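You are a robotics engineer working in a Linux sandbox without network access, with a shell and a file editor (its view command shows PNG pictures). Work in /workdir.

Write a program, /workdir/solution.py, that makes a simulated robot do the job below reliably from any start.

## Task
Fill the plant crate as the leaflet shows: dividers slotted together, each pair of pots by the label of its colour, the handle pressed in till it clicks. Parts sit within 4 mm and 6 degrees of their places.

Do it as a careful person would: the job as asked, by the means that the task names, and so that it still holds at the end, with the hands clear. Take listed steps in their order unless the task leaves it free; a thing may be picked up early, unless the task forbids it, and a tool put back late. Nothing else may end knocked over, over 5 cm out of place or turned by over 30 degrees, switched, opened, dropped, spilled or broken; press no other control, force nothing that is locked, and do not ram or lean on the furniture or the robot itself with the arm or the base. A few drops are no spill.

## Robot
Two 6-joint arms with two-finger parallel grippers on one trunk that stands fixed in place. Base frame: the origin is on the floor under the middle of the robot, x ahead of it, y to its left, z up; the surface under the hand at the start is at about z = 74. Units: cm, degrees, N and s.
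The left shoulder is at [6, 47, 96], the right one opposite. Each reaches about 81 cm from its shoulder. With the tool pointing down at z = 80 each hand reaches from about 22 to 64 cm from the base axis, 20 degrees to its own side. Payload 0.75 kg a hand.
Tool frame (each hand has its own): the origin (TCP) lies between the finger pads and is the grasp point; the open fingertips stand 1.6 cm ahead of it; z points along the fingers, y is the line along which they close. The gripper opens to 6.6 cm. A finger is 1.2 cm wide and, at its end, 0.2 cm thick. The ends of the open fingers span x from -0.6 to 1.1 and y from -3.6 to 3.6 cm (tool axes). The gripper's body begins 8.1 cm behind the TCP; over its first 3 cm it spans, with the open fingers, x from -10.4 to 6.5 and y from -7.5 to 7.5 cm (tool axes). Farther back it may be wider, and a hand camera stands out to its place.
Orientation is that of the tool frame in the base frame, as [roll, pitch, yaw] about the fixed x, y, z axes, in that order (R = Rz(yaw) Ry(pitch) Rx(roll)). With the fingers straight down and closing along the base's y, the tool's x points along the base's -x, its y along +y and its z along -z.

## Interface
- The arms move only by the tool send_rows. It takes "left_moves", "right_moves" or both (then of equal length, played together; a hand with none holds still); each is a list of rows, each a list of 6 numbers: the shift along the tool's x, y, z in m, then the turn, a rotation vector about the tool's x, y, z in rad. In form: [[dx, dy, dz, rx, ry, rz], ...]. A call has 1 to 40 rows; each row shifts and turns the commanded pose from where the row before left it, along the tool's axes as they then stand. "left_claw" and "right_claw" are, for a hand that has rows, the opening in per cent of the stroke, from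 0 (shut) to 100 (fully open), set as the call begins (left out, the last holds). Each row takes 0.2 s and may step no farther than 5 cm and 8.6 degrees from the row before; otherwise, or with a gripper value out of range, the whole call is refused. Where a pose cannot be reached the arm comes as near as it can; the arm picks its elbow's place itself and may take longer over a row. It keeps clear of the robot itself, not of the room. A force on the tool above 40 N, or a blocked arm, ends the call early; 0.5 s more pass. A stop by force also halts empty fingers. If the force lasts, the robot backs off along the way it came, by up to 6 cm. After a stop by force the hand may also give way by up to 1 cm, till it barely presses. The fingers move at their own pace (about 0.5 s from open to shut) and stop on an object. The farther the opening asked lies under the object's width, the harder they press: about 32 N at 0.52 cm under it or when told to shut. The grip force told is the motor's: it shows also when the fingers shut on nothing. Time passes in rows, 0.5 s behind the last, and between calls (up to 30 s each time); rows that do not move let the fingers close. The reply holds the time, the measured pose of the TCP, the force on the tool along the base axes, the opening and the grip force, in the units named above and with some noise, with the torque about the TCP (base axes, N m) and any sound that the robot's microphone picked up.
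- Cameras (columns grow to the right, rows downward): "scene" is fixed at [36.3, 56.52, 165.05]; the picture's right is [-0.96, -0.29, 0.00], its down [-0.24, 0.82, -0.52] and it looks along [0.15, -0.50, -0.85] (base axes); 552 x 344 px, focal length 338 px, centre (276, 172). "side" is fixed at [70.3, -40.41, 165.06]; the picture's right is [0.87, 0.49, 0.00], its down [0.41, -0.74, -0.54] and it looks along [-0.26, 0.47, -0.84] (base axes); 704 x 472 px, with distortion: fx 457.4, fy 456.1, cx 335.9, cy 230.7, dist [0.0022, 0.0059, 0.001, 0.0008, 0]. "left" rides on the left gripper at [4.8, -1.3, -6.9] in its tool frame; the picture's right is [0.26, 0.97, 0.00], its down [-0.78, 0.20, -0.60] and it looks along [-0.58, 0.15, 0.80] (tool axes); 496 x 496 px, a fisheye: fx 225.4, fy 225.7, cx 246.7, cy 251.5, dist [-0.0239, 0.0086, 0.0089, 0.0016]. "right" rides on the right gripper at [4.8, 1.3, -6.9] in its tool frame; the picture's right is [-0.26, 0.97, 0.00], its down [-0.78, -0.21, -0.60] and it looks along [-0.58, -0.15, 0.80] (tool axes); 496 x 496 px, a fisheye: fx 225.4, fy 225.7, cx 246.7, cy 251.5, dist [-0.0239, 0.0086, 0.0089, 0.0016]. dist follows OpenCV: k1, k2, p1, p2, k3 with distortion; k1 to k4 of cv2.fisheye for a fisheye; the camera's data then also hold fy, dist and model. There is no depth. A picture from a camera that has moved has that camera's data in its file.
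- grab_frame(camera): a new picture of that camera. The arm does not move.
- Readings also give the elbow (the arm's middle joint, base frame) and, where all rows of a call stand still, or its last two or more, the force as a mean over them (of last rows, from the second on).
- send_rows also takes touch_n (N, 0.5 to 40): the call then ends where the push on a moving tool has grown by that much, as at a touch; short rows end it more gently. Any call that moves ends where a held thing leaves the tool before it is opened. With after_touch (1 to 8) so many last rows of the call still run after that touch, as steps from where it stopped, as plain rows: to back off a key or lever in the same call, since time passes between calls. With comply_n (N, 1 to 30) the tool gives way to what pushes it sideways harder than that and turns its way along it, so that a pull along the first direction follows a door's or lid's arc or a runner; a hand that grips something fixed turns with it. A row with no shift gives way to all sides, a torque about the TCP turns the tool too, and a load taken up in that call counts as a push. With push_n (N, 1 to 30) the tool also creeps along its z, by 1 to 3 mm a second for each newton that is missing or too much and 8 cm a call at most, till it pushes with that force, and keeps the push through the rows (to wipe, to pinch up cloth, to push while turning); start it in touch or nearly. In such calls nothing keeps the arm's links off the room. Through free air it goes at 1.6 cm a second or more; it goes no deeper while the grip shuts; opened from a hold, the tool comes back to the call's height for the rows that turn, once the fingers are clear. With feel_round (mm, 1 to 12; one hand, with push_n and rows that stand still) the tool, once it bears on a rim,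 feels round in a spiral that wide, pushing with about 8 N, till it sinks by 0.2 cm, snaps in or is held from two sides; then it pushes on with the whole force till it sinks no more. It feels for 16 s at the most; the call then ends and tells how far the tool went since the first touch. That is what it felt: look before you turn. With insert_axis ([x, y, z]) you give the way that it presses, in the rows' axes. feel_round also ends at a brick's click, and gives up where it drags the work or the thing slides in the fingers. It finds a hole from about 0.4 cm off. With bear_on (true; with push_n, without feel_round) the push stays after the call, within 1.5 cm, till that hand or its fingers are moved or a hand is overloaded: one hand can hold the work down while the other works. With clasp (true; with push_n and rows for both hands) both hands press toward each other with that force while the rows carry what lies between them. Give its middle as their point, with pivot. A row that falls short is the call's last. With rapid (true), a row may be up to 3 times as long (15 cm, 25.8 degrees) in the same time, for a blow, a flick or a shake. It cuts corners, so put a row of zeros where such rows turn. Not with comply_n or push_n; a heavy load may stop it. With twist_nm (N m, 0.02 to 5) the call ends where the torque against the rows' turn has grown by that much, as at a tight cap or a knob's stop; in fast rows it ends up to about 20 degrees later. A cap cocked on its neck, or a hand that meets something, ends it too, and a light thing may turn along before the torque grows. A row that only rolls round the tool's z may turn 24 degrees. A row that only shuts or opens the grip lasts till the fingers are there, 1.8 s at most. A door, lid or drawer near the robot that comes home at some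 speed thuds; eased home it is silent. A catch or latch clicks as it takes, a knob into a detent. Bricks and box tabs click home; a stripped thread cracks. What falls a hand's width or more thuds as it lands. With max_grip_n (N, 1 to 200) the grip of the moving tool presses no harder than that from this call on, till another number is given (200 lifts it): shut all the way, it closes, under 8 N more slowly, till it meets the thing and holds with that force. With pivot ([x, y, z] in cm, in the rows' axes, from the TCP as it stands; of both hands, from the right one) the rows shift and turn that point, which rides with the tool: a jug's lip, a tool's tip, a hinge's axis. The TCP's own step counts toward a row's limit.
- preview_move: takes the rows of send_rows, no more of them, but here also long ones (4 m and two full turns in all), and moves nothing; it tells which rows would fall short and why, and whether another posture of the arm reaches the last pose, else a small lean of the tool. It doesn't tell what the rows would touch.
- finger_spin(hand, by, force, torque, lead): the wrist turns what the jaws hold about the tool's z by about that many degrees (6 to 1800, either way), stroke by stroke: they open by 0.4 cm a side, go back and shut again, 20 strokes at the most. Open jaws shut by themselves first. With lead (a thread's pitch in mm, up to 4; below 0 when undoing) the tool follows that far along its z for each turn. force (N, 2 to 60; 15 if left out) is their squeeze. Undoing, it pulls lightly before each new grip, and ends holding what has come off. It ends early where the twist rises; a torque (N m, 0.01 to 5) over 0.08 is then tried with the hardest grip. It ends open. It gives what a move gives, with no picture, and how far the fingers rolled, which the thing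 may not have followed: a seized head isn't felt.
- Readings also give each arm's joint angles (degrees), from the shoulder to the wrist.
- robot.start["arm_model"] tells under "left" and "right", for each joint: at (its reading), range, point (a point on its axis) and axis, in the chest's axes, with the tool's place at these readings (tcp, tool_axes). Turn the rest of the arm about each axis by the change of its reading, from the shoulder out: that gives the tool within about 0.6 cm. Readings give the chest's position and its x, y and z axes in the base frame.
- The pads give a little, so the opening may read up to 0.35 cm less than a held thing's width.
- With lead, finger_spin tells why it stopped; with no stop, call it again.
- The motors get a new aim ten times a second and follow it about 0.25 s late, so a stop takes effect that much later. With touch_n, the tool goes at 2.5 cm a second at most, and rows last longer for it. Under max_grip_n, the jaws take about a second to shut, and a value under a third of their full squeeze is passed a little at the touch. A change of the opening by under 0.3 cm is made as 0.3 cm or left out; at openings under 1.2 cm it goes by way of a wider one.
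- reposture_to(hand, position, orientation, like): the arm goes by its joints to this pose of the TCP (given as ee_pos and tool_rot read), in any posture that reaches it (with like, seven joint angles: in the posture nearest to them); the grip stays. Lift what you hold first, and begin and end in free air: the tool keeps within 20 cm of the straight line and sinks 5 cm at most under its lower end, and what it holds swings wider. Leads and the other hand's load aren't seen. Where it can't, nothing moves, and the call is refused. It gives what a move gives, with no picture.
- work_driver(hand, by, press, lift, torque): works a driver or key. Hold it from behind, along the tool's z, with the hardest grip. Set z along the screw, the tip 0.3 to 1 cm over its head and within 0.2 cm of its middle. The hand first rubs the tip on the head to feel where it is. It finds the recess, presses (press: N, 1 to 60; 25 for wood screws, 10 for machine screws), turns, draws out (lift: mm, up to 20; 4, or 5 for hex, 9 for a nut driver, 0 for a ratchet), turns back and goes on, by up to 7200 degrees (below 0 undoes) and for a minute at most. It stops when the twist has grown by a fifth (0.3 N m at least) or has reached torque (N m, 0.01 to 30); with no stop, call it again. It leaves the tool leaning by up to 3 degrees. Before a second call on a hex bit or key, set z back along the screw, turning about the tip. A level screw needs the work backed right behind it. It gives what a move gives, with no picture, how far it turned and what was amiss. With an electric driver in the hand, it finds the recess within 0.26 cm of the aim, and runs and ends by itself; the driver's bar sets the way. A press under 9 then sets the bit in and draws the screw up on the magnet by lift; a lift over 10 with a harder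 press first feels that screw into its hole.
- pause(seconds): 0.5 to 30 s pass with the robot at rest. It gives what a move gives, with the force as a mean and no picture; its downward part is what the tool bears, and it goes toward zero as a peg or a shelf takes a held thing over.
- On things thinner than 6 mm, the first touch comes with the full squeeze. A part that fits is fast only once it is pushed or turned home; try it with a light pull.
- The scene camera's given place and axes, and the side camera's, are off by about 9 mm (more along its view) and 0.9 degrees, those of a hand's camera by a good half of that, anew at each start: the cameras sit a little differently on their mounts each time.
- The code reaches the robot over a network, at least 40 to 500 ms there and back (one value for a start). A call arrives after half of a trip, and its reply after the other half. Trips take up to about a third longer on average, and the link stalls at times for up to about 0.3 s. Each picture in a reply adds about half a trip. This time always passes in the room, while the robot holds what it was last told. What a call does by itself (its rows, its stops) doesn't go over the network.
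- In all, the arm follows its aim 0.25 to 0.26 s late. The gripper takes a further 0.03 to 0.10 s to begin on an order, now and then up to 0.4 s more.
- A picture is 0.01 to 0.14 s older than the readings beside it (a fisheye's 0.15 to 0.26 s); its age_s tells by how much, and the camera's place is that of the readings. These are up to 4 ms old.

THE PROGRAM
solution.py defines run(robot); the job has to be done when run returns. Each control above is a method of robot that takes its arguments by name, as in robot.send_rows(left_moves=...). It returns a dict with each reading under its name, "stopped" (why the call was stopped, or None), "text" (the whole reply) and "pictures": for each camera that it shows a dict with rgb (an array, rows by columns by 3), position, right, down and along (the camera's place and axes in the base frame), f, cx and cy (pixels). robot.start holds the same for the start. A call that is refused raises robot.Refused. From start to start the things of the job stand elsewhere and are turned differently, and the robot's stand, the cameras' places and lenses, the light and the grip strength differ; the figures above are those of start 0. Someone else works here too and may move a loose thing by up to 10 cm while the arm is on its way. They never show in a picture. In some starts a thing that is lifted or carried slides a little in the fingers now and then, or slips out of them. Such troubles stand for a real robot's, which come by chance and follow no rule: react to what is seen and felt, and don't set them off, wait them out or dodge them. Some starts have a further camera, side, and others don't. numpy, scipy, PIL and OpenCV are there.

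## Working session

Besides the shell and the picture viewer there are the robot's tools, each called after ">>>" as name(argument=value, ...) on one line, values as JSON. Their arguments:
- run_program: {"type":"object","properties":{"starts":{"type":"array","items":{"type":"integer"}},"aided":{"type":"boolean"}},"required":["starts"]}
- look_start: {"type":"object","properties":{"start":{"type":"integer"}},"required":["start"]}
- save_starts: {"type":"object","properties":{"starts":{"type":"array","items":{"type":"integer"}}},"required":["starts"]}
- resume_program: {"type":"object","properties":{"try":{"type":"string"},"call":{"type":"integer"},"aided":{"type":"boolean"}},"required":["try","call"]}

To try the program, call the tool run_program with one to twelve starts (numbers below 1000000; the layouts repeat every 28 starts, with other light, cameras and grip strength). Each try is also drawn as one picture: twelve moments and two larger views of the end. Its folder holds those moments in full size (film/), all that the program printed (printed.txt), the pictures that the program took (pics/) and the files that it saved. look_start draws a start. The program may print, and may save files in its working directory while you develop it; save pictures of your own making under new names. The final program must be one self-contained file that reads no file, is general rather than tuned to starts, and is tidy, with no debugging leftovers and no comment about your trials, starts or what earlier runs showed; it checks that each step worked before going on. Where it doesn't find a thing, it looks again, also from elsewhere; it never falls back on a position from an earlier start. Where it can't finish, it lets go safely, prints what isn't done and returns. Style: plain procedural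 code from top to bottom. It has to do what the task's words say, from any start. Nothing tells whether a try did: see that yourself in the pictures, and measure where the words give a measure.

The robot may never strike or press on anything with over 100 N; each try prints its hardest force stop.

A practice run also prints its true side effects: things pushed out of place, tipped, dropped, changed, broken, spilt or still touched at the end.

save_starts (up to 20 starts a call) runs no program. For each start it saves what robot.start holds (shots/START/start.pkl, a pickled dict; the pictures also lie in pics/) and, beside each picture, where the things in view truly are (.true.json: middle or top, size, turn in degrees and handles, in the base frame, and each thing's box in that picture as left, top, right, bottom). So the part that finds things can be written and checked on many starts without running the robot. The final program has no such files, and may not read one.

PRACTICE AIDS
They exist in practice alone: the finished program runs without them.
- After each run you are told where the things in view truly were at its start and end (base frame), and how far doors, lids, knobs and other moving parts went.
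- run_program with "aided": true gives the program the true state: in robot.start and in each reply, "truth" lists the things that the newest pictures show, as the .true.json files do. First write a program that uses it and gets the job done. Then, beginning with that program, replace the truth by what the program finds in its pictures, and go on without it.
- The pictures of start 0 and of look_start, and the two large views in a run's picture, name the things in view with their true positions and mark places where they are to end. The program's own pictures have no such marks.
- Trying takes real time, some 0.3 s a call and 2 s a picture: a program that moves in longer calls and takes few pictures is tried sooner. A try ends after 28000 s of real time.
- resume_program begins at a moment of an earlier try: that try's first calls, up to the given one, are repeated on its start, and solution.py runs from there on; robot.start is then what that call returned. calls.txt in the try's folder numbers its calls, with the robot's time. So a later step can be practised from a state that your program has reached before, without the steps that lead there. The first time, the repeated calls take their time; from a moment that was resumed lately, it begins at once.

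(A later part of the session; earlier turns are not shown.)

```bash
cd /workdir; python3 - <<'E'
import json,glob
for s in (14,26,12):
    for f in sorted(glob.glob(f'shots/{s}/pics/*.true.json')):
        for t in json.load(open(f))['things']:
            if t['centre'][2] in(76.2,87.3): print(s,f,t)
names=set()
for s in range(28):
    for f in sorted(glob.glob(f'shots/{s}/pics/*.true.json')):
        for t in json.load(open(f))['things']:
            names.add((t['name'],tuple(t['size']),t['tilt'],tuple(sorted(t.keys()))))
for n in sorted(names): print(n)
E
python3 - <<'E'
import cv2,numpy as np,pickle
def mont(cam,ss,cols,name,sc=1):
    ims=[]
    for s in ss:
        d=pickle.load(open(f'/workdir/shots/{s}/start.pkl','rb'))
        im=d['pictures'][cam]['rgb'][:,:,::-1].copy()
        cv2.putText(im,str(s),(5,20),0,0.7,(0,255,255),2)
        ims.append(cv2.resize(im,None,fx=sc,fy=sc))
    while len(ims)%cols: ims.append(ims[0]*0)
    cv2.imwrite(name,np.vstack([np.hstack(ims[i:i+cols]) for i in range(0,len(ims),cols)]))
mont('scene',range(0,12),3,'/workdir/dev/m1.png')
mont('scene',range(12,28),4,'/workdir/dev/m2.png',0.9)
mont('right',range(0,12),4,'/workdir/dev/m3.png')
E
```

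```text
14 shots/14/pics/000_left.true.json {'name': 'potted yellow pup', 'centre': [41.6, -46.4, 76.2], 'size': [4.5, 4.5, 6.1], 'yaw': 4.0, 'tilt': 80, 'foot_top_z': [72.7, 79.7]}
14 shots/14/pics/000_right.true.json {'name': 'potted yellow pup', 'centre': [41.6, -46.4, 76.2], 'size': [4.5, 4.5, 6.1], 'yaw': 4.0, 'tilt': 80, 'foot_top_z': [72.7, 79.7], 'box': [102, 241, 131, 269]}
14 shots/14/pics/000_scene.true.json {'name': 'potted yellow pup', 'centre': [41.6, -46.4, 76.2], 'size': [4.5, 4.5, 6.1], 'yaw': 4.0, 'tilt': 80, 'foot_top_z': [72.7, 79.7], 'box': [351, 239, 372, 255]}
14 shots/14/pics/000_side.true.json {'name': 'potted yellow pup', 'centre': [41.6, -46.4, 76.2], 'size': [4.5, 4.5, 6.1], 'yaw': 4.0, 'tilt': 80, 'foot_top_z': [72.7, 79.7], 'box': [386, 374, 421, 413]}
26 shots/26/pics/000_left.true.json {'name': 'potted purple pup', 'centre': [45.7, -41.1, 76.2], 'size': [4.5, 4.5, 6.1], 'yaw': 178.0, 'tilt': 80, 'foot_top_z': [73.1, 79.3], 'box': [-7, 165, 19, 196]}
26 shots/26/pics/000_right.true.json {'name': 'potted purple pup', 'centre': [45.7, -41.1, 76.2], 'size': [4.5, 4.5, 6.1], 'yaw': 178.0, 'tilt': 80, 'foot_top_z': [73.1, 79.3], 'box': [97, 258, 127, 285]}
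26 shots/26/pics/000_scene.true.json {'name': 'potted purple pup', 'centre': [45.7, -41.1, 76.2], 'size': [4.5, 4.5, 6.1], 'yaw': 178.0, 'tilt': 80, 'foot_top_z': [73.1, 79.3], 'box': [207, 286, 231, 313]}
26 shots/26/pics/000_side.true.json {'name': 'potted purple pup', 'centre': [45.7, -41.1, 76.2], 'size': [4.5, 4.5, 6.1], 'yaw': 178.0, 'tilt': 80, 'foot_top_z': [73.1, 79.3], 'box': [483, 354, 519, 387]}
12 shots/12/pics/000_left.true.json {'name': 'crate leaflet', 'centre': [71.9, 20.6, 87.3], 'size': [42.0, 19.3, 26.5], 'yaw': -87.0, 'tilt': 0, 'foot_top_z': [74.0, 100.5], 'box': [51, 254, 244, 413]}
12 shots/12/pics/000_right.true.json {'name': 'crate leaflet', 'centre': [71.9, 20.6, 87.3], 'size': [42.0, 19.3, 26.5], 'yaw': -87.0, 'tilt': 0, 'foot_top_z': [74.0, 100.5], 'box': [286, 271, 450, 432]}
12 shots/12/pics/000_scene.true.json {'name': 'crate leaflet', 'centre': [71.9, 20.6, 87.3], 'size': [42.0, 19.3, 26.5], 'yaw': -87.0, 'tilt': 0, 'foot_top_z': [74.0, 100.5], 'box': [266, 85, 371, 182]}
12 shots/12/pics/000_side.true.json {'name': 'crate leaflet', 'centre': [71.9, 20.6, 87.3], 'size': [42.0, 19.3, 26.5], 'yaw': -87.0, 'tilt': 0, 'foot_top_z': [74.0, 100.5], 'box': [470, 79, 631, 357]}
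('blue potting board', (86.0, 32.0, 4.2), 0, ('box', 'centre', 'foot_top_z', 'name', 'size', 'tilt', 'yaw'))
('crate handle', (24.6, 2.0, 13.5), 2, ('box', 'centre', 'foot_top_z', 'name', 'size', 'tilt', 'yaw'))
('crate handle', (24.6, 2.0, 13.5), 2, ('centre', 'foot_top_z', 'name', 'size', 'tilt', 'yaw'))
('crate leaflet', (42.0, 19.3, 26.5), 0, ('box', 'centre', 'foot_top_z', 'name', 'size', 'tilt', 'yaw'))
('green label', (4.2, 0.3, 8.6), 0, ('box', 'centre', 'foot_top_z', 'name', 'size', 'tilt', 'yaw'))
('green label', (4.2, 0.3, 8.6), 0, ('centre', 'foot_top_z', 'name', 'size', 'tilt', 'yaw'))
('long divider', (20.0, 0.4, 2.6), 0, ('box', 'centre', 'foot_top_z', 'name', 'size', 'tilt', 'yaw'))
('long divider', (20.0, 0.4, 2.6), 0, ('centre', 'foot_top_z', 'name', 'size', 'tilt', 'yaw'))
('plant crate', (26.0, 15.0, 3.8), 0, ('box', 'centre', 'foot_top_z', 'name', 'size', 'tilt', 'yaw'))
('potted green pup', (4.5, 4.5, 6.1), 0, ('box', 'centre', 'foot_top_z', 'name', 'size', 'tilt', 'yaw'))
('potted green pup', (4.5, 4.5, 6.1), 0, ('centre', 'foot_top_z', 'name', 'size', 'tilt', 'yaw'))
('potted purple pup', (4.5, 4.5, 6.1), 0, ('box', 'centre', 'foot_top_z', 'name', 'size', 'tilt', 'yaw'))
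('potted purple pup', (4.5, 4.5, 6.1), 0, ('centre', 'foot_top_z', 'name', 'size', 'tilt', 'yaw'))
('potted purple pup', (4.5, 4.5, 6.1), 80, ('box', 'centre', 'foot_top_z', 'name', 'size', 'tilt', 'yaw'))
('potted yellow pup', (4.5, 4.5, 6.1), 0, ('box', 'centre', 'foot_top_z', 'name', 'size', 'tilt', 'yaw'))
('potted yellow pup', (4.5, 4.5, 6.1), 0, ('centre', 'foot_top_z', 'name', 'size', 'tilt', 'yaw'))
('potted yellow pup', (4.5, 4.5, 6.1), 80, ('box', 'centre', 'foot_top_z', 'name', 'size', 'tilt', 'yaw'))
('potted yellow pup', (4.5, 4.5, 6.1), 80, ('centre', 'foot_top_z', 'name', 'size', 'tilt', 'yaw'))
('purple label', (4.2, 0.3, 8.6), 0, ('box', 'centre', 'foot_top_z', 'name', 'size', 'tilt', 'yaw'))
('purple label', (4.2, 0.3, 8.6), 0, ('centre', 'foot_top_z', 'name', 'size', 'tilt', 'yaw'))
('short divider', (13.4, 0.4, 2.6), 0, ('box', 'centre', 'foot_top_z', 'name', 'size', 'tilt', 'yaw'))
('short divider', (13.4, 0.4, 2.6), 0, ('centre', 'foot_top_z', 'name', 'size', 'tilt', 'yaw'))
('yellow label', (4.2, 0.3, 8.6), 0, ('box', 'centre', 'foot_top_z', 'name', 'size', 'tilt', 'yaw'))
('yellow label', (4.2, 0.3, 8.6), 0, ('centre', 'foot_top_z', 'name', 'size', 'tilt', 'yaw'))
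```

View /workdir/dev/m1.png

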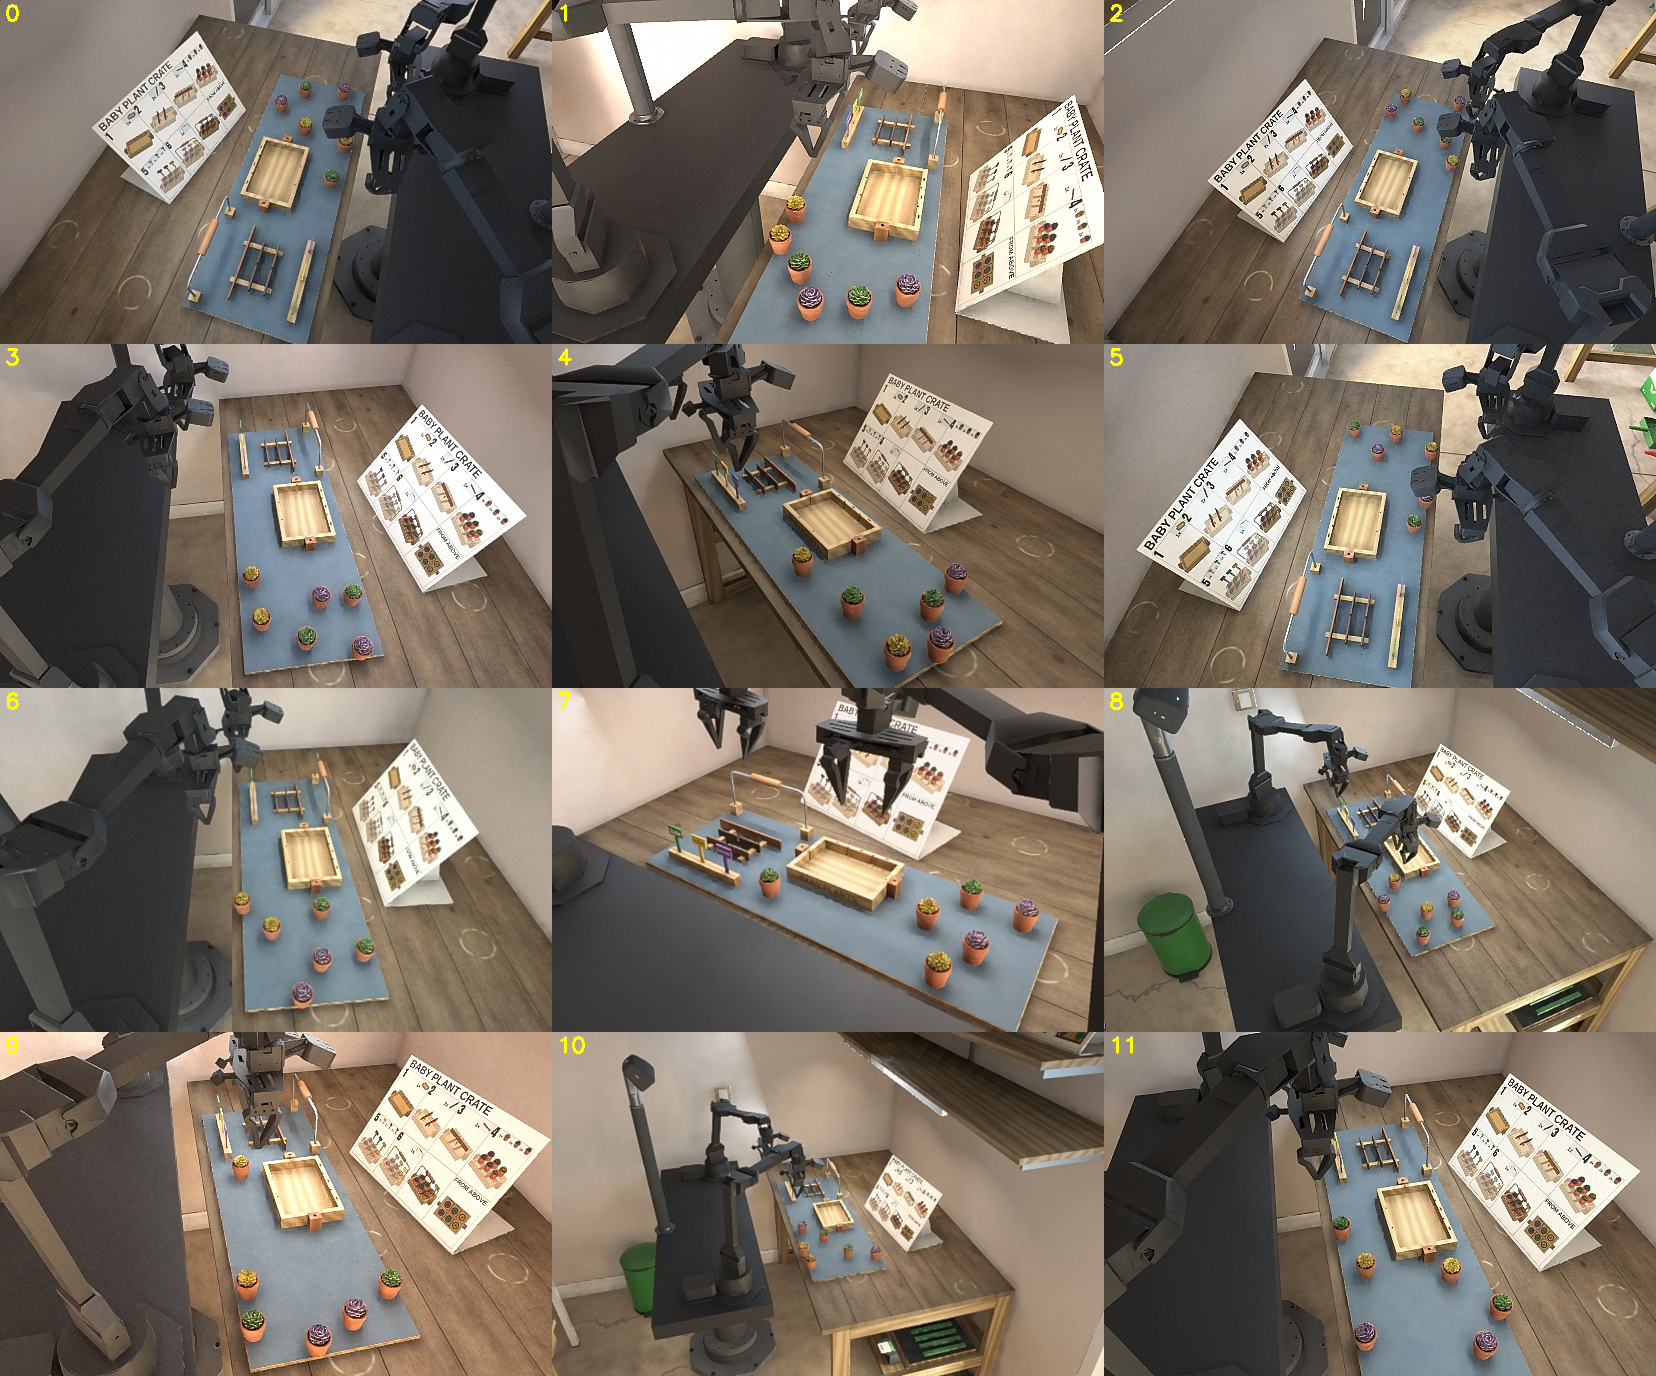

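View /workdir/dev/m2.png

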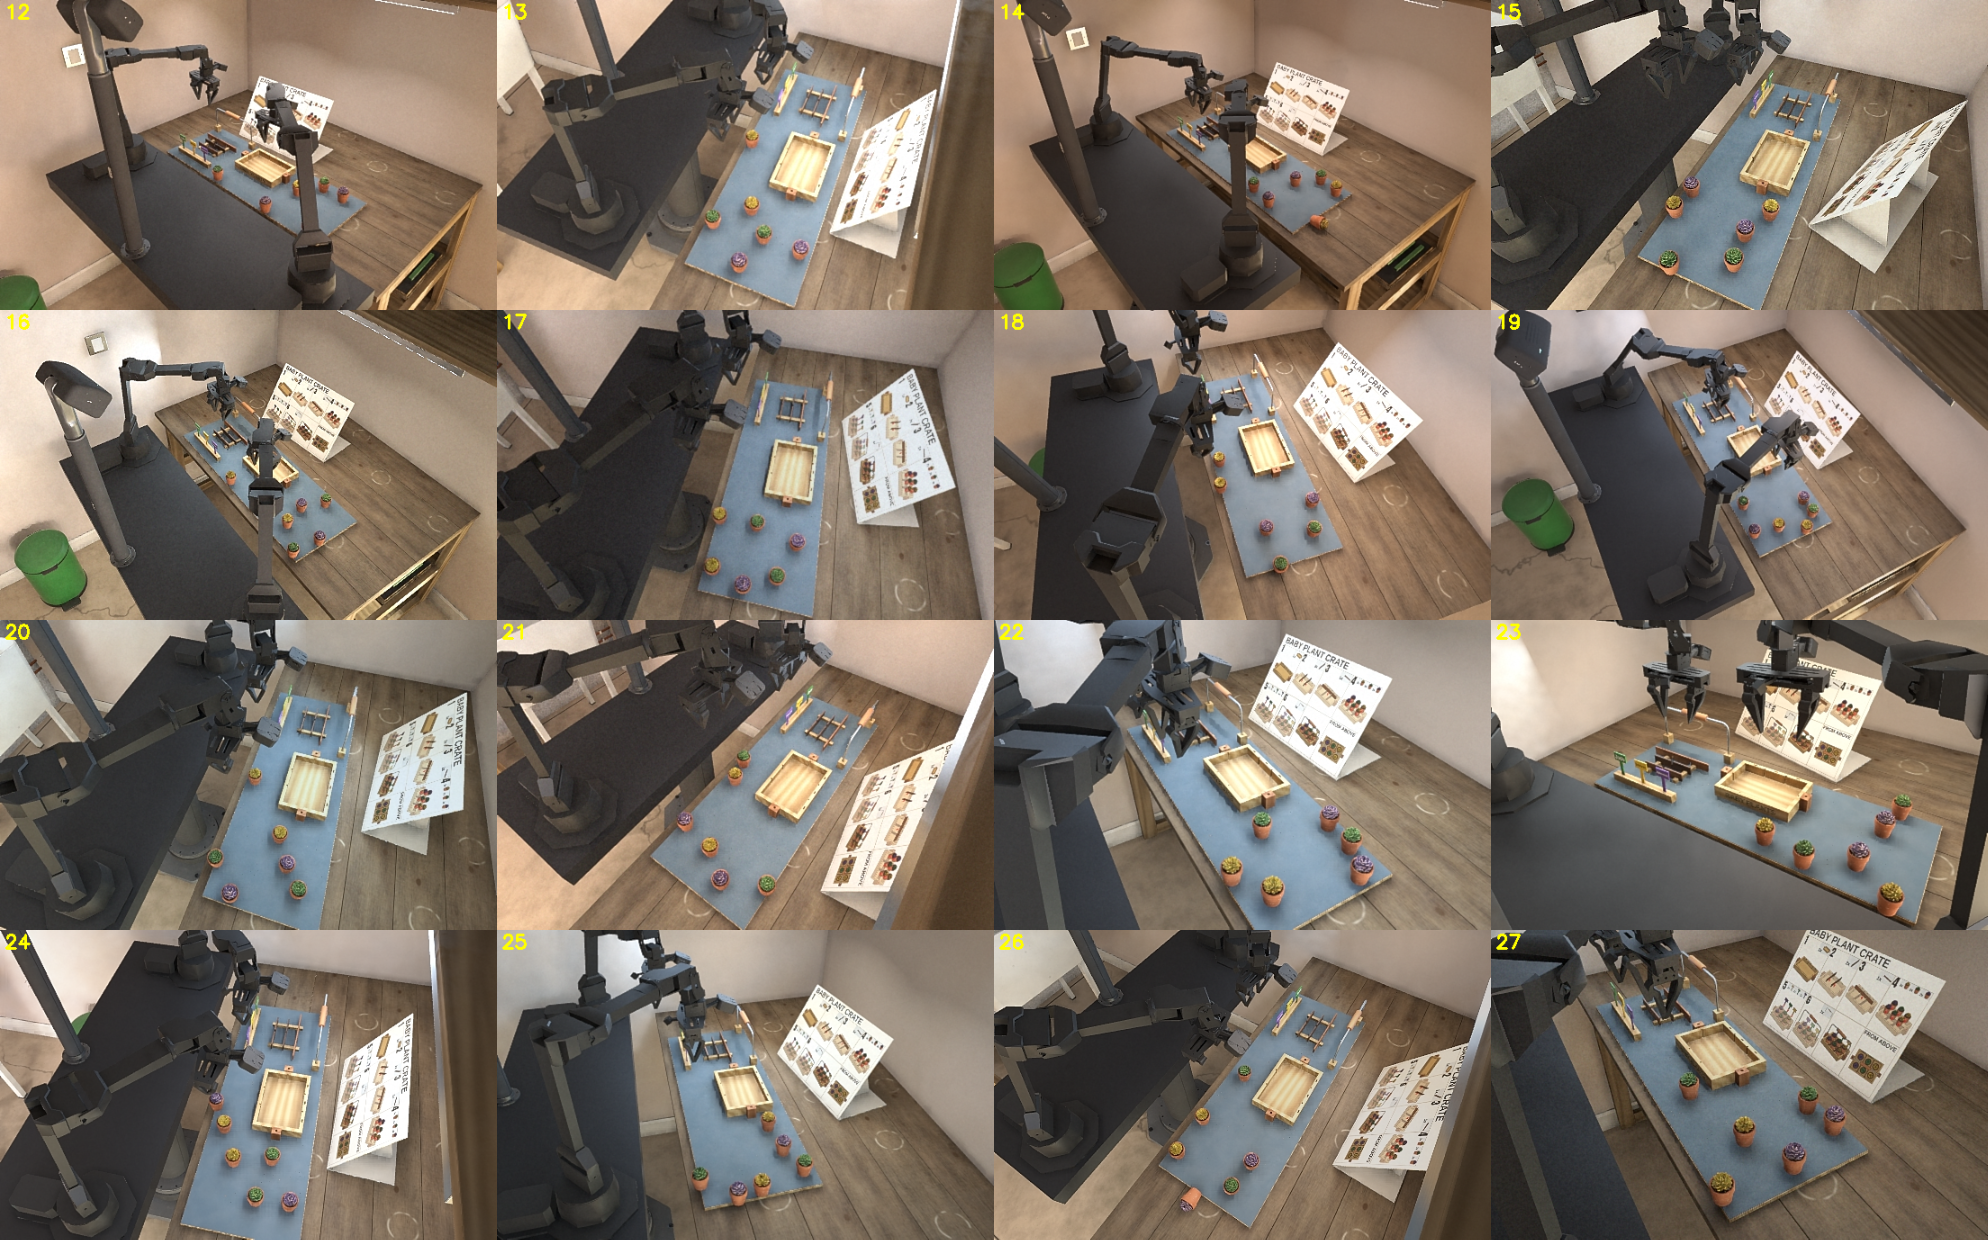

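View /workdir/dev/m3.png

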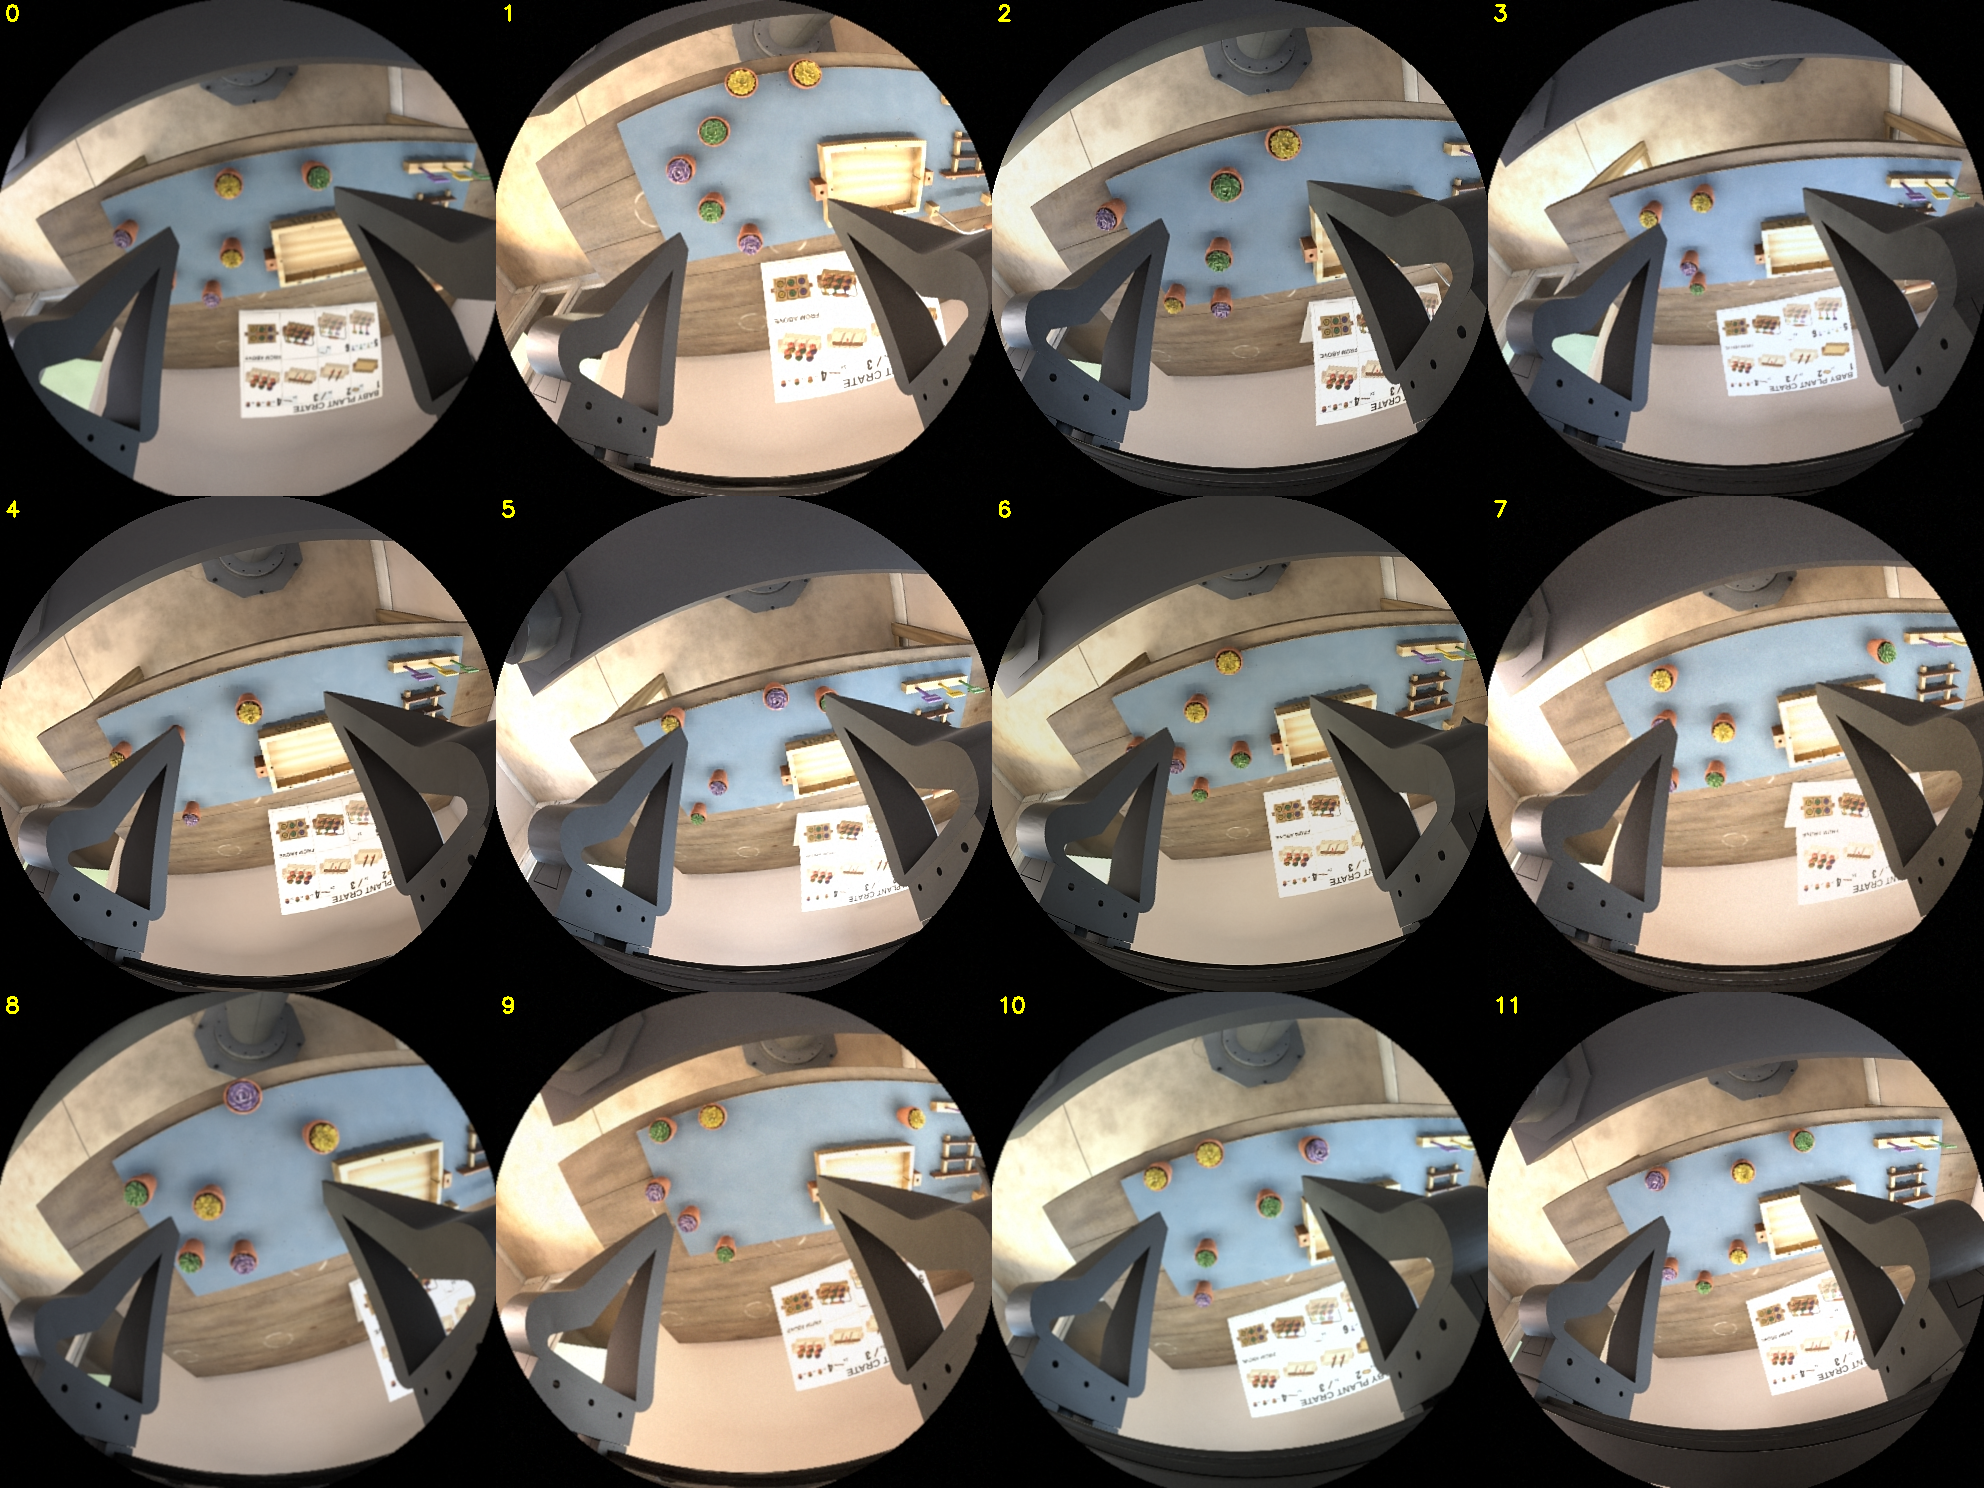

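```bash
cd /workdir; python3 - <<'E'
import cv2,numpy as np,pickle
def mont(cam,ss,cols,name,sc=1):
    ims=[]
    for s in ss:
        d=pickle.load(open(f'/workdir/shots/{s}/start.pkl','rb'))
        im=d['pictures'][cam]['rgb'][:,:,::-1].copy()
        cv2.putText(im,str(s),(5,20),0,0.7,(0,255,255),2)
        ims.append(cv2.resize(im,None,fx=sc,fy=sc))
    while len(ims)%cols: ims.append(ims[0]*0)
    cv2.imwrite(name,np.vstack([np.hstack(ims[i:i+cols]) for i in range(0,len(ims),cols)]))
mont('side',[2,8,10,12,14,22,4,15,19],3,'/workdir/dev/m1.png')
E
```

```text
(no output)
```

View /workdir/dev/m1.png

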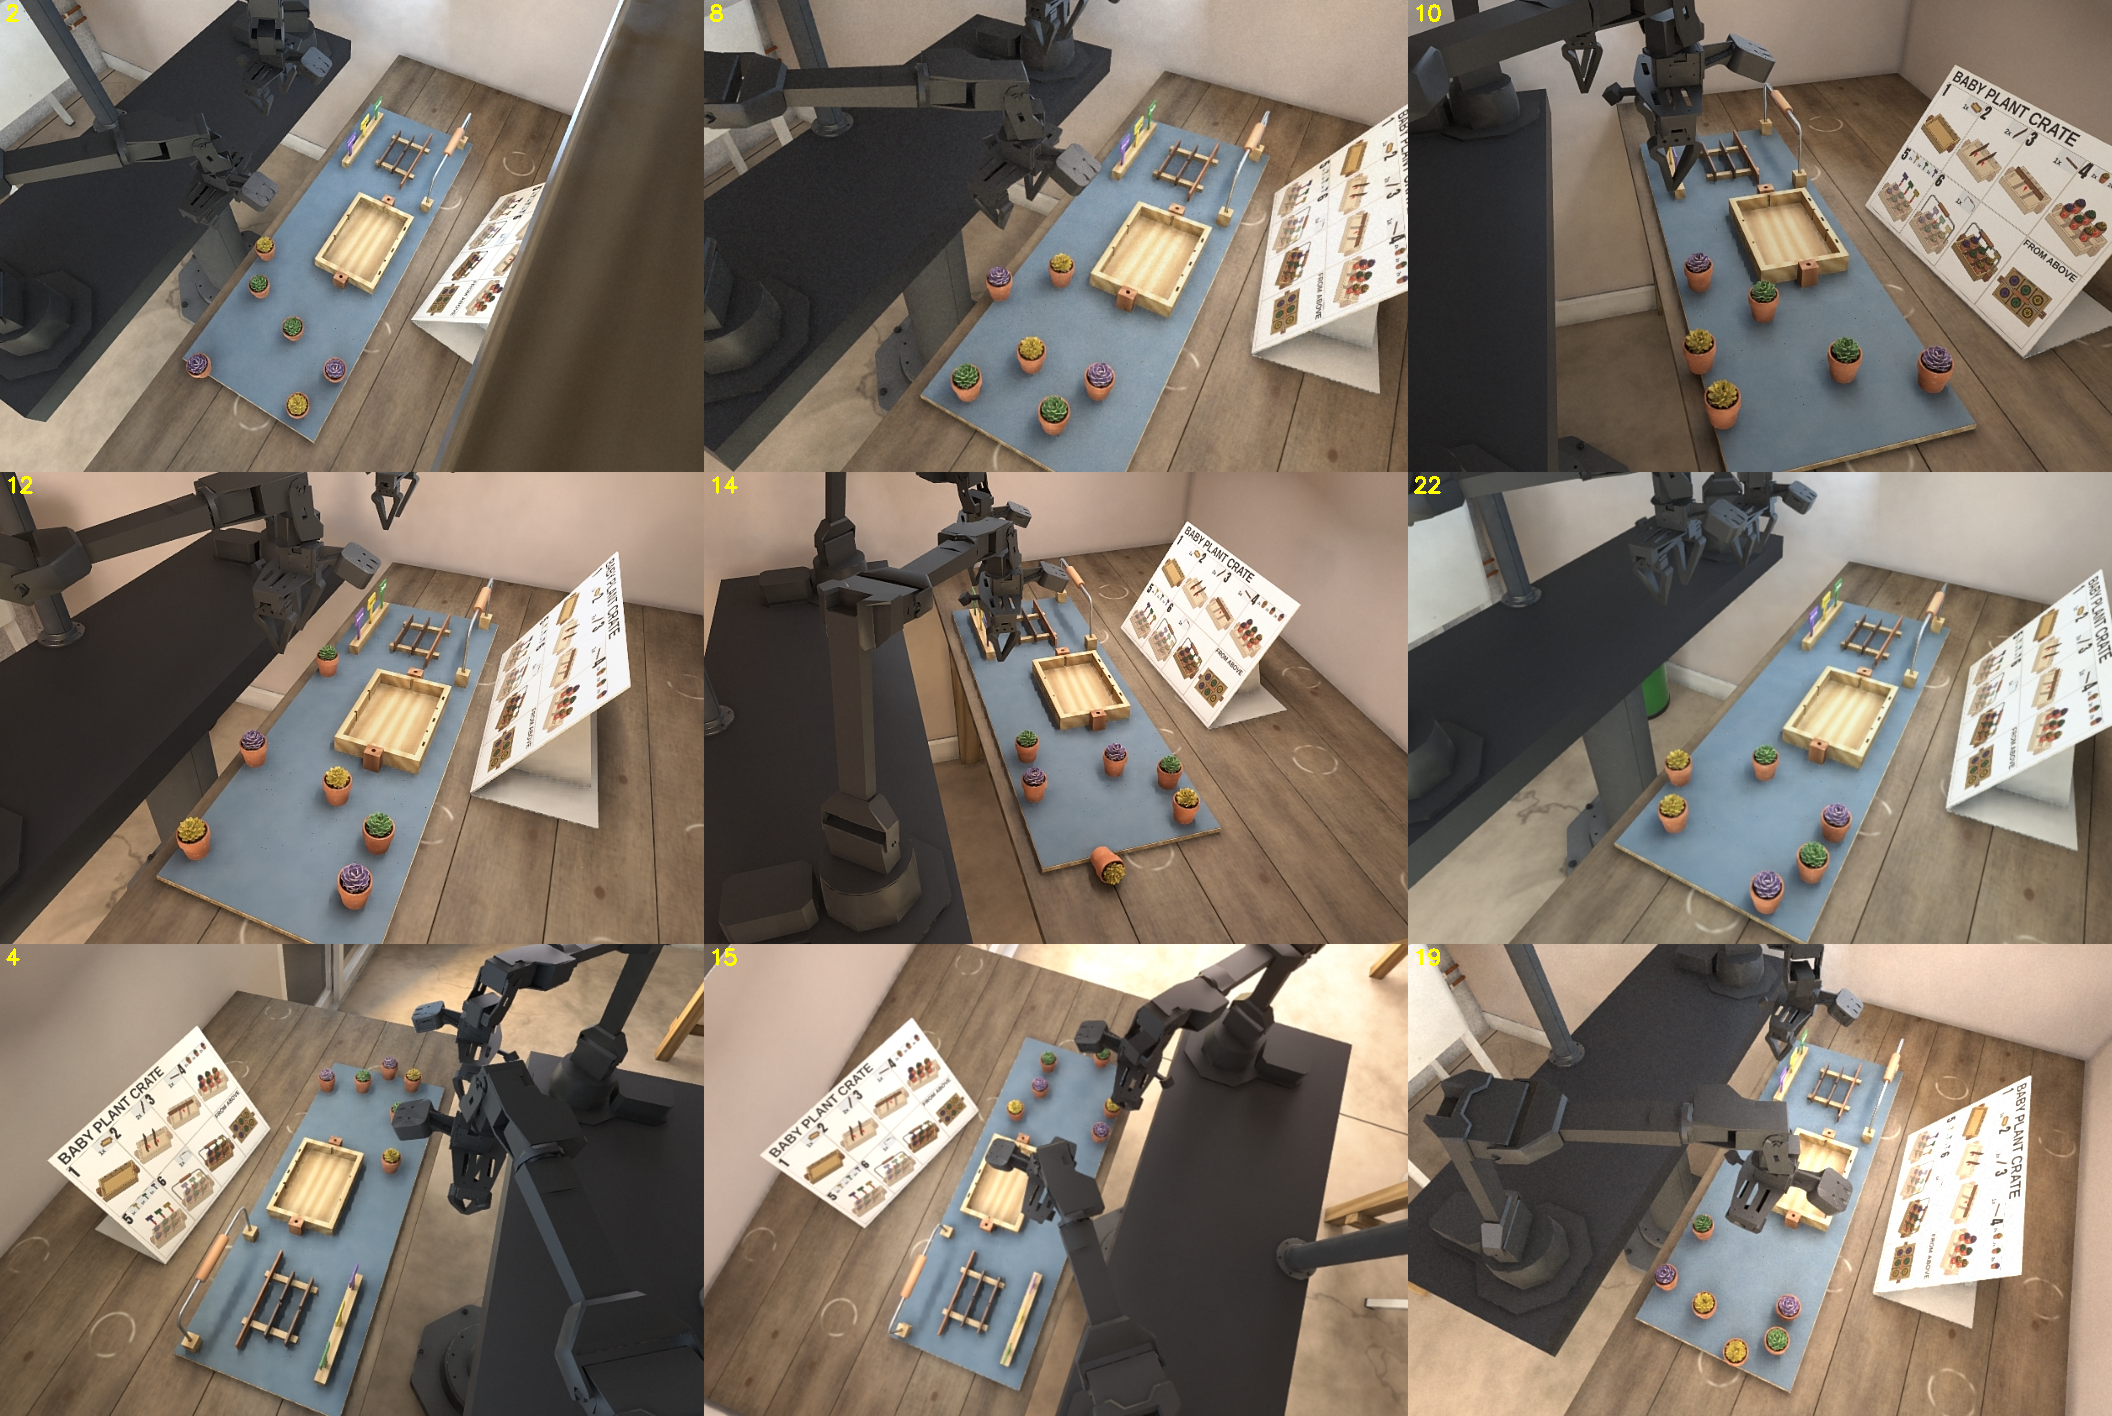

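```bash
cd /workdir; cat > solution.py <<'E'
import numpy as np, pickle, time
from scipy.spatial.transform import Rotation as Rot
DOWN=np.diag([-1.,1,-1])
def pose(r,h): return np.array(r[h+'_ee_pos'],float), Rot.from_euler('xyz',r[h+'_tool_rot'],degrees=True).as_matrix()
def run(robot):
    st={'r':robot.start}
    cmd={h:pose(robot.start,h) for h in('left','right')}
    log=[]
    def go(h,p,R,**k):
        p0,R0=cmd[h]; p=np.array(p,float)
        rv=Rot.from_matrix(R0.T@R).as_rotvec()
        n=int(max(1,np.ceil(np.linalg.norm(p-p0)/2.5),np.ceil(np.degrees(np.linalg.norm(rv))/6)))
        rows=[];Rc=R0
        for i in range(n):
            rows.append(list(Rc.T@(p-p0)/n/100)+list(rv/n)); Rc=Rc@Rot.from_rotvec(rv/n).as_matrix()
        r=robot.send_rows(**{h+'_moves':[[float(x) for x in w] for w in rows]},**k)
        cmd[h]=(p,R); st['r']=r
        q,Q=pose(r,h)
        print(h,'cmd',p.round(2),'err',(q-p).round(2),np.degrees(Rot.from_matrix(Q@R.T).as_rotvec()).round(2),r['stopped'],r[h+'_contact_force'],list(r.get('pictures',{})),r['time'])
        return r
    def shot(c):
        r=robot.grab_frame(camera=c); log.append(r); return r
    def ori(pitch=0,yaw=0,roll=0): return Rot.from_euler('xyz',[roll,-pitch,yaw],degrees=True).as_matrix()@DOWN
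    r=go('right',[35,-25,100],ori()); print(r['text']); print(r.keys())
    r=shot('right'); print(r['text']); print(r.keys())
    # start 12: crate 47,9.8
    for y in (30,20,10):
        go('left',[55,y+2,100],ori(25,-15)); shot('left')
        go('left',[57,y+2,93],ori(25,-15)); shot('left')
        go('left',[55,y+2,100],ori(25,-15))
    go('left',[45,10,100],ori())
    go('left',[47,10,90],ori()); shot('left')
    go('left',[47,10,84],ori()); shot('left')
    go('left',[51,10,84],ori()); shot('left')
    go('left',[47,19,84],ori()); shot('left')
    go('left',[47,19,90],ori())
    go('left',[43,38,90],ori()); shot('left')
    go('left',[43,38,84],ori()); shot('left')
    go('left',[40,38,90],ori(25)); shot('left')
    go('left',[40,38,93],ori())
    go('left',[31.5,38,90],ori()); shot('left')
    go('left',[28,38,89],ori(20)); shot('left')
    go('left',[40,38,96],ori())
    go('left',[52,38,96],ori()); shot('left')
    pickle.dump(log,open('log.pkl','wb'))
E
```

```text
(no output)
```

>>> run_program(starts=[12], aided=true)

```text
start 12: the program ran to its end; ended at 48 s after 41 calls; force stops 0; side effects: none; picture: runs/004_start12/film.png
truly, at the start (base frame, cm): short divider middle [39.5, 38.3, 76.8], turned -90.0 degrees; short divider middle [43.5, 38.3, 76.8], turned -90.0 degrees; long divider middle [47.5, 38.3, 76.8], turned -90.0 degrees; potted purple pup middle [53.0, -25.5, 78.3], turned -4.0 degrees; potted purple pup middle [28.1, -8.6, 78.3], turned -30.0 degrees; purple label middle [31.5, 30.8, 79.8], turned -90.0 degrees; potted green pup middle [29.1, 19.5, 78.3], turned -25.0 degrees; potted green pup middle [53.0, -16.5, 78.3], turned 113.0 degrees; green label middle [31.5, 45.8, 79.8], turned -90.0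 degrees; potted yellow pup middle [44.2, -10.7, 78.3], turned 43.0 degrees; potted yellow pup middle [29.5, -27.5, 78.3], turned -102.0 degrees; yellow label middle [31.5, 38.3, 79.8], turned -90.0 degrees; crate handle middle [55.3, 38.3, 82.4], turned -90.0 degrees; plant crate middle [47.0, 9.8, 77.1], turned -90.0 degrees; blue potting board middle [42.5, 9.8, 76.1], turned -90.0 degrees; crate leaflet middle [71.9, 20.6, 87.3], turned -87.0 degrees
truly, at the end (base frame, cm): short divider middle [39.5, 38.3, 76.8], turned -90.0 degrees; short divider middle [43.5, 38.3, 76.8], turned -90.0 degrees; long divider middle [47.5, 38.3, 76.8], turned -90.0 degrees; potted purple pup middle [53.0, -25.5, 78.3], turned -4.0 degrees; potted purple pup middle [28.1, -8.6, 78.3], turned -30.0 degrees; purple label middle [31.5, 30.8, 79.8], turned -90.0 degrees; potted green pup middle [29.1, 19.5, 78.3], turned -25.0 degrees; potted green pup middle [53.0, -16.5, 78.3], turned 113.0 degrees; green label middle [31.5, 45.8, 79.8], turned -90.0 degrees; potted yellow pup middle [44.2, -10.7, 78.3], turned 43.0 degrees; potted yellow pup middle [29.5, -27.5, 78.3], turned -102.0 degrees; yellow label middle [31.5, 38.3, 79.8], turned -90.0 degrees; crate handle middle [55.3, 38.3, 82.4], turned -90.0 degrees; crate leaflet middle [71.9, 20.6, 87.3], turned -87.0 degrees; plant crate middle [47.0, 9.8, 77.1], turned -90.0 degrees; blue potting board middle [42.5, 9.8, 76.1], turned -90.0 degrees
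e', 'right_ft_torque', 'right_finger_gap', 'right_gripper_force', 'right_joint angles', 'right_elbow', "right joints allow a turn about the tool's z of", 'chest position', 'chest axes', 'truth', 'pictures'])
taken
dict_keys(['stopped', 'text', 'taken', 'truth', 'pictures'])
left cmd [ 55.  32. 100.] err [-0.44  0.05  0.14] [0.04 0.51 0.16] None [-13.5, 2.8, -2.8] [] 5.3
left cmd [57. 32. 93.] err [ 0.13 -0.14  0.73] [-0.19 -0.36  0.06] None [2.4, -1.6, 5.6] [] 7.0
left cmd [ 55.  32. 100.] err [ 0.05  0.04 -1.9 ] [0.43 1.96 0.16] None [-0.8, 1.1, -6.7] [] 8.9
left cmd [ 55.  22. 100.] err [0.06 0.31 0.09] [-0.09  0.02  0.06] None [-15.1, 8.0, -5.5] [] 10.4
left cmd [57. 22. 93.] err [-0.01 -0.19  0.82] [-0.16 -0.27  0.06] None [2.3, -0.6, 5.4] [] 12.3
left cmd [ 55.  22. 100.] err [ 0.1   0.13 -2.06] [1.16 1.86 0.28] None [0.4, 0.8, -7.2] [] 14.1
left cmd [ 55.  12. 100.] err [-0.14  0.08  0.08] [0.11 0.07 0.04] None [-17.4, 14.1, -7.1] [] 15.8
left cmd [57. 12. 93.] err [-0.1  -0.06  0.71] [-0.05 -0.19 -0.  ] None [3.3, -2.0, 6.2] [] 17.6
left cmd [ 55.  12. 100.] err [ 0.09  0.07 -2.52] [1.72 1.81 0.23] None [-0.2, 1.0, -7.6] [] 19.5
left cmd [ 45.  10. 100.] err [0.07 0.12 0.1 ] [ 0.4 -0.5 -0.2] None [-17.9, 17.4, -8.2] [] 21.4
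left cmd [47. 10. 90.] err [ 0.09 -0.11  0.64] [ 0.1 -0.5 -0.2] None [3.1, -3.1, 5.0] [] 23.3
left cmd [47. 10. 84.] err [ 0.19 -0.17  0.6 ] [ 0.2 -0.4 -0.3] None [3.8, -3.0, 4.1] [] 25.1
left cmd [51. 10. 84.] err [-0.05  0.08  0.11] [ 0.4 -0.1 -0.2] None [-20.5, 16.9, -0.3] [] 26.6
left cmd [47. 19. 84.] err [-0.15 -0.01 -1.54] [ 1.3   1.4  -0.22] None [15.2, -10.5, -3.5] [] 28.6
left cmd [47. 19. 90.] err [-0.28  0.1  -2.09] [ 1.5   1.7  -0.22] None [-1.8, 0.4, -7.0] [] 30.4
left cmd [43. 38. 90.] err [-0.01 -0.09 -0.84] [ 0.3  1.3 -0.3] None [13.5, -3.9, -1.7] [] 32.8
left cmd [43. 38. 84.] err [ 0.29 -0.04  0.55] [-0.2 -0.6 -0.3] None [3.9, -1.1, 4.6] [] 34.6
left cmd [40. 38. 90.] err [ 0.03  0.11 -0.53] [-0.   1.2  0.1] None [11.0, -3.4, -1.4] [] 36.8
left cmd [40. 38. 93.] err [-0.21  0.04  0.14] [-0.1 -0.6 -0.2] None [-11.0, 0.7, -3.5] [] 39.2
left cmd [31.5 38.  90. ] err [ 0.14 -0.02 -0.24] [ 0.2  0.7 -0.3] None [10.8, -3.2, 0.4] [] 40.8
left cmd [28. 38. 89.] err [ 0.24  0.08 -0.04] [0.19 0.6  0.27] None [9.5, -3.7, 0.1] [] 43.0
left cmd [40. 38. 96.] err [-0.28  0.05  0.14] [-0.2 -0.4 -0.3] None [-10.5, 1.5, -3.4] [] 45.4
left cmd [52. 38. 96.] err [-0.28 -0.13  0.19] [-0.2 -0.1 -0.3] None [-15.4, 3.7, -4.0] [] 47.2
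```

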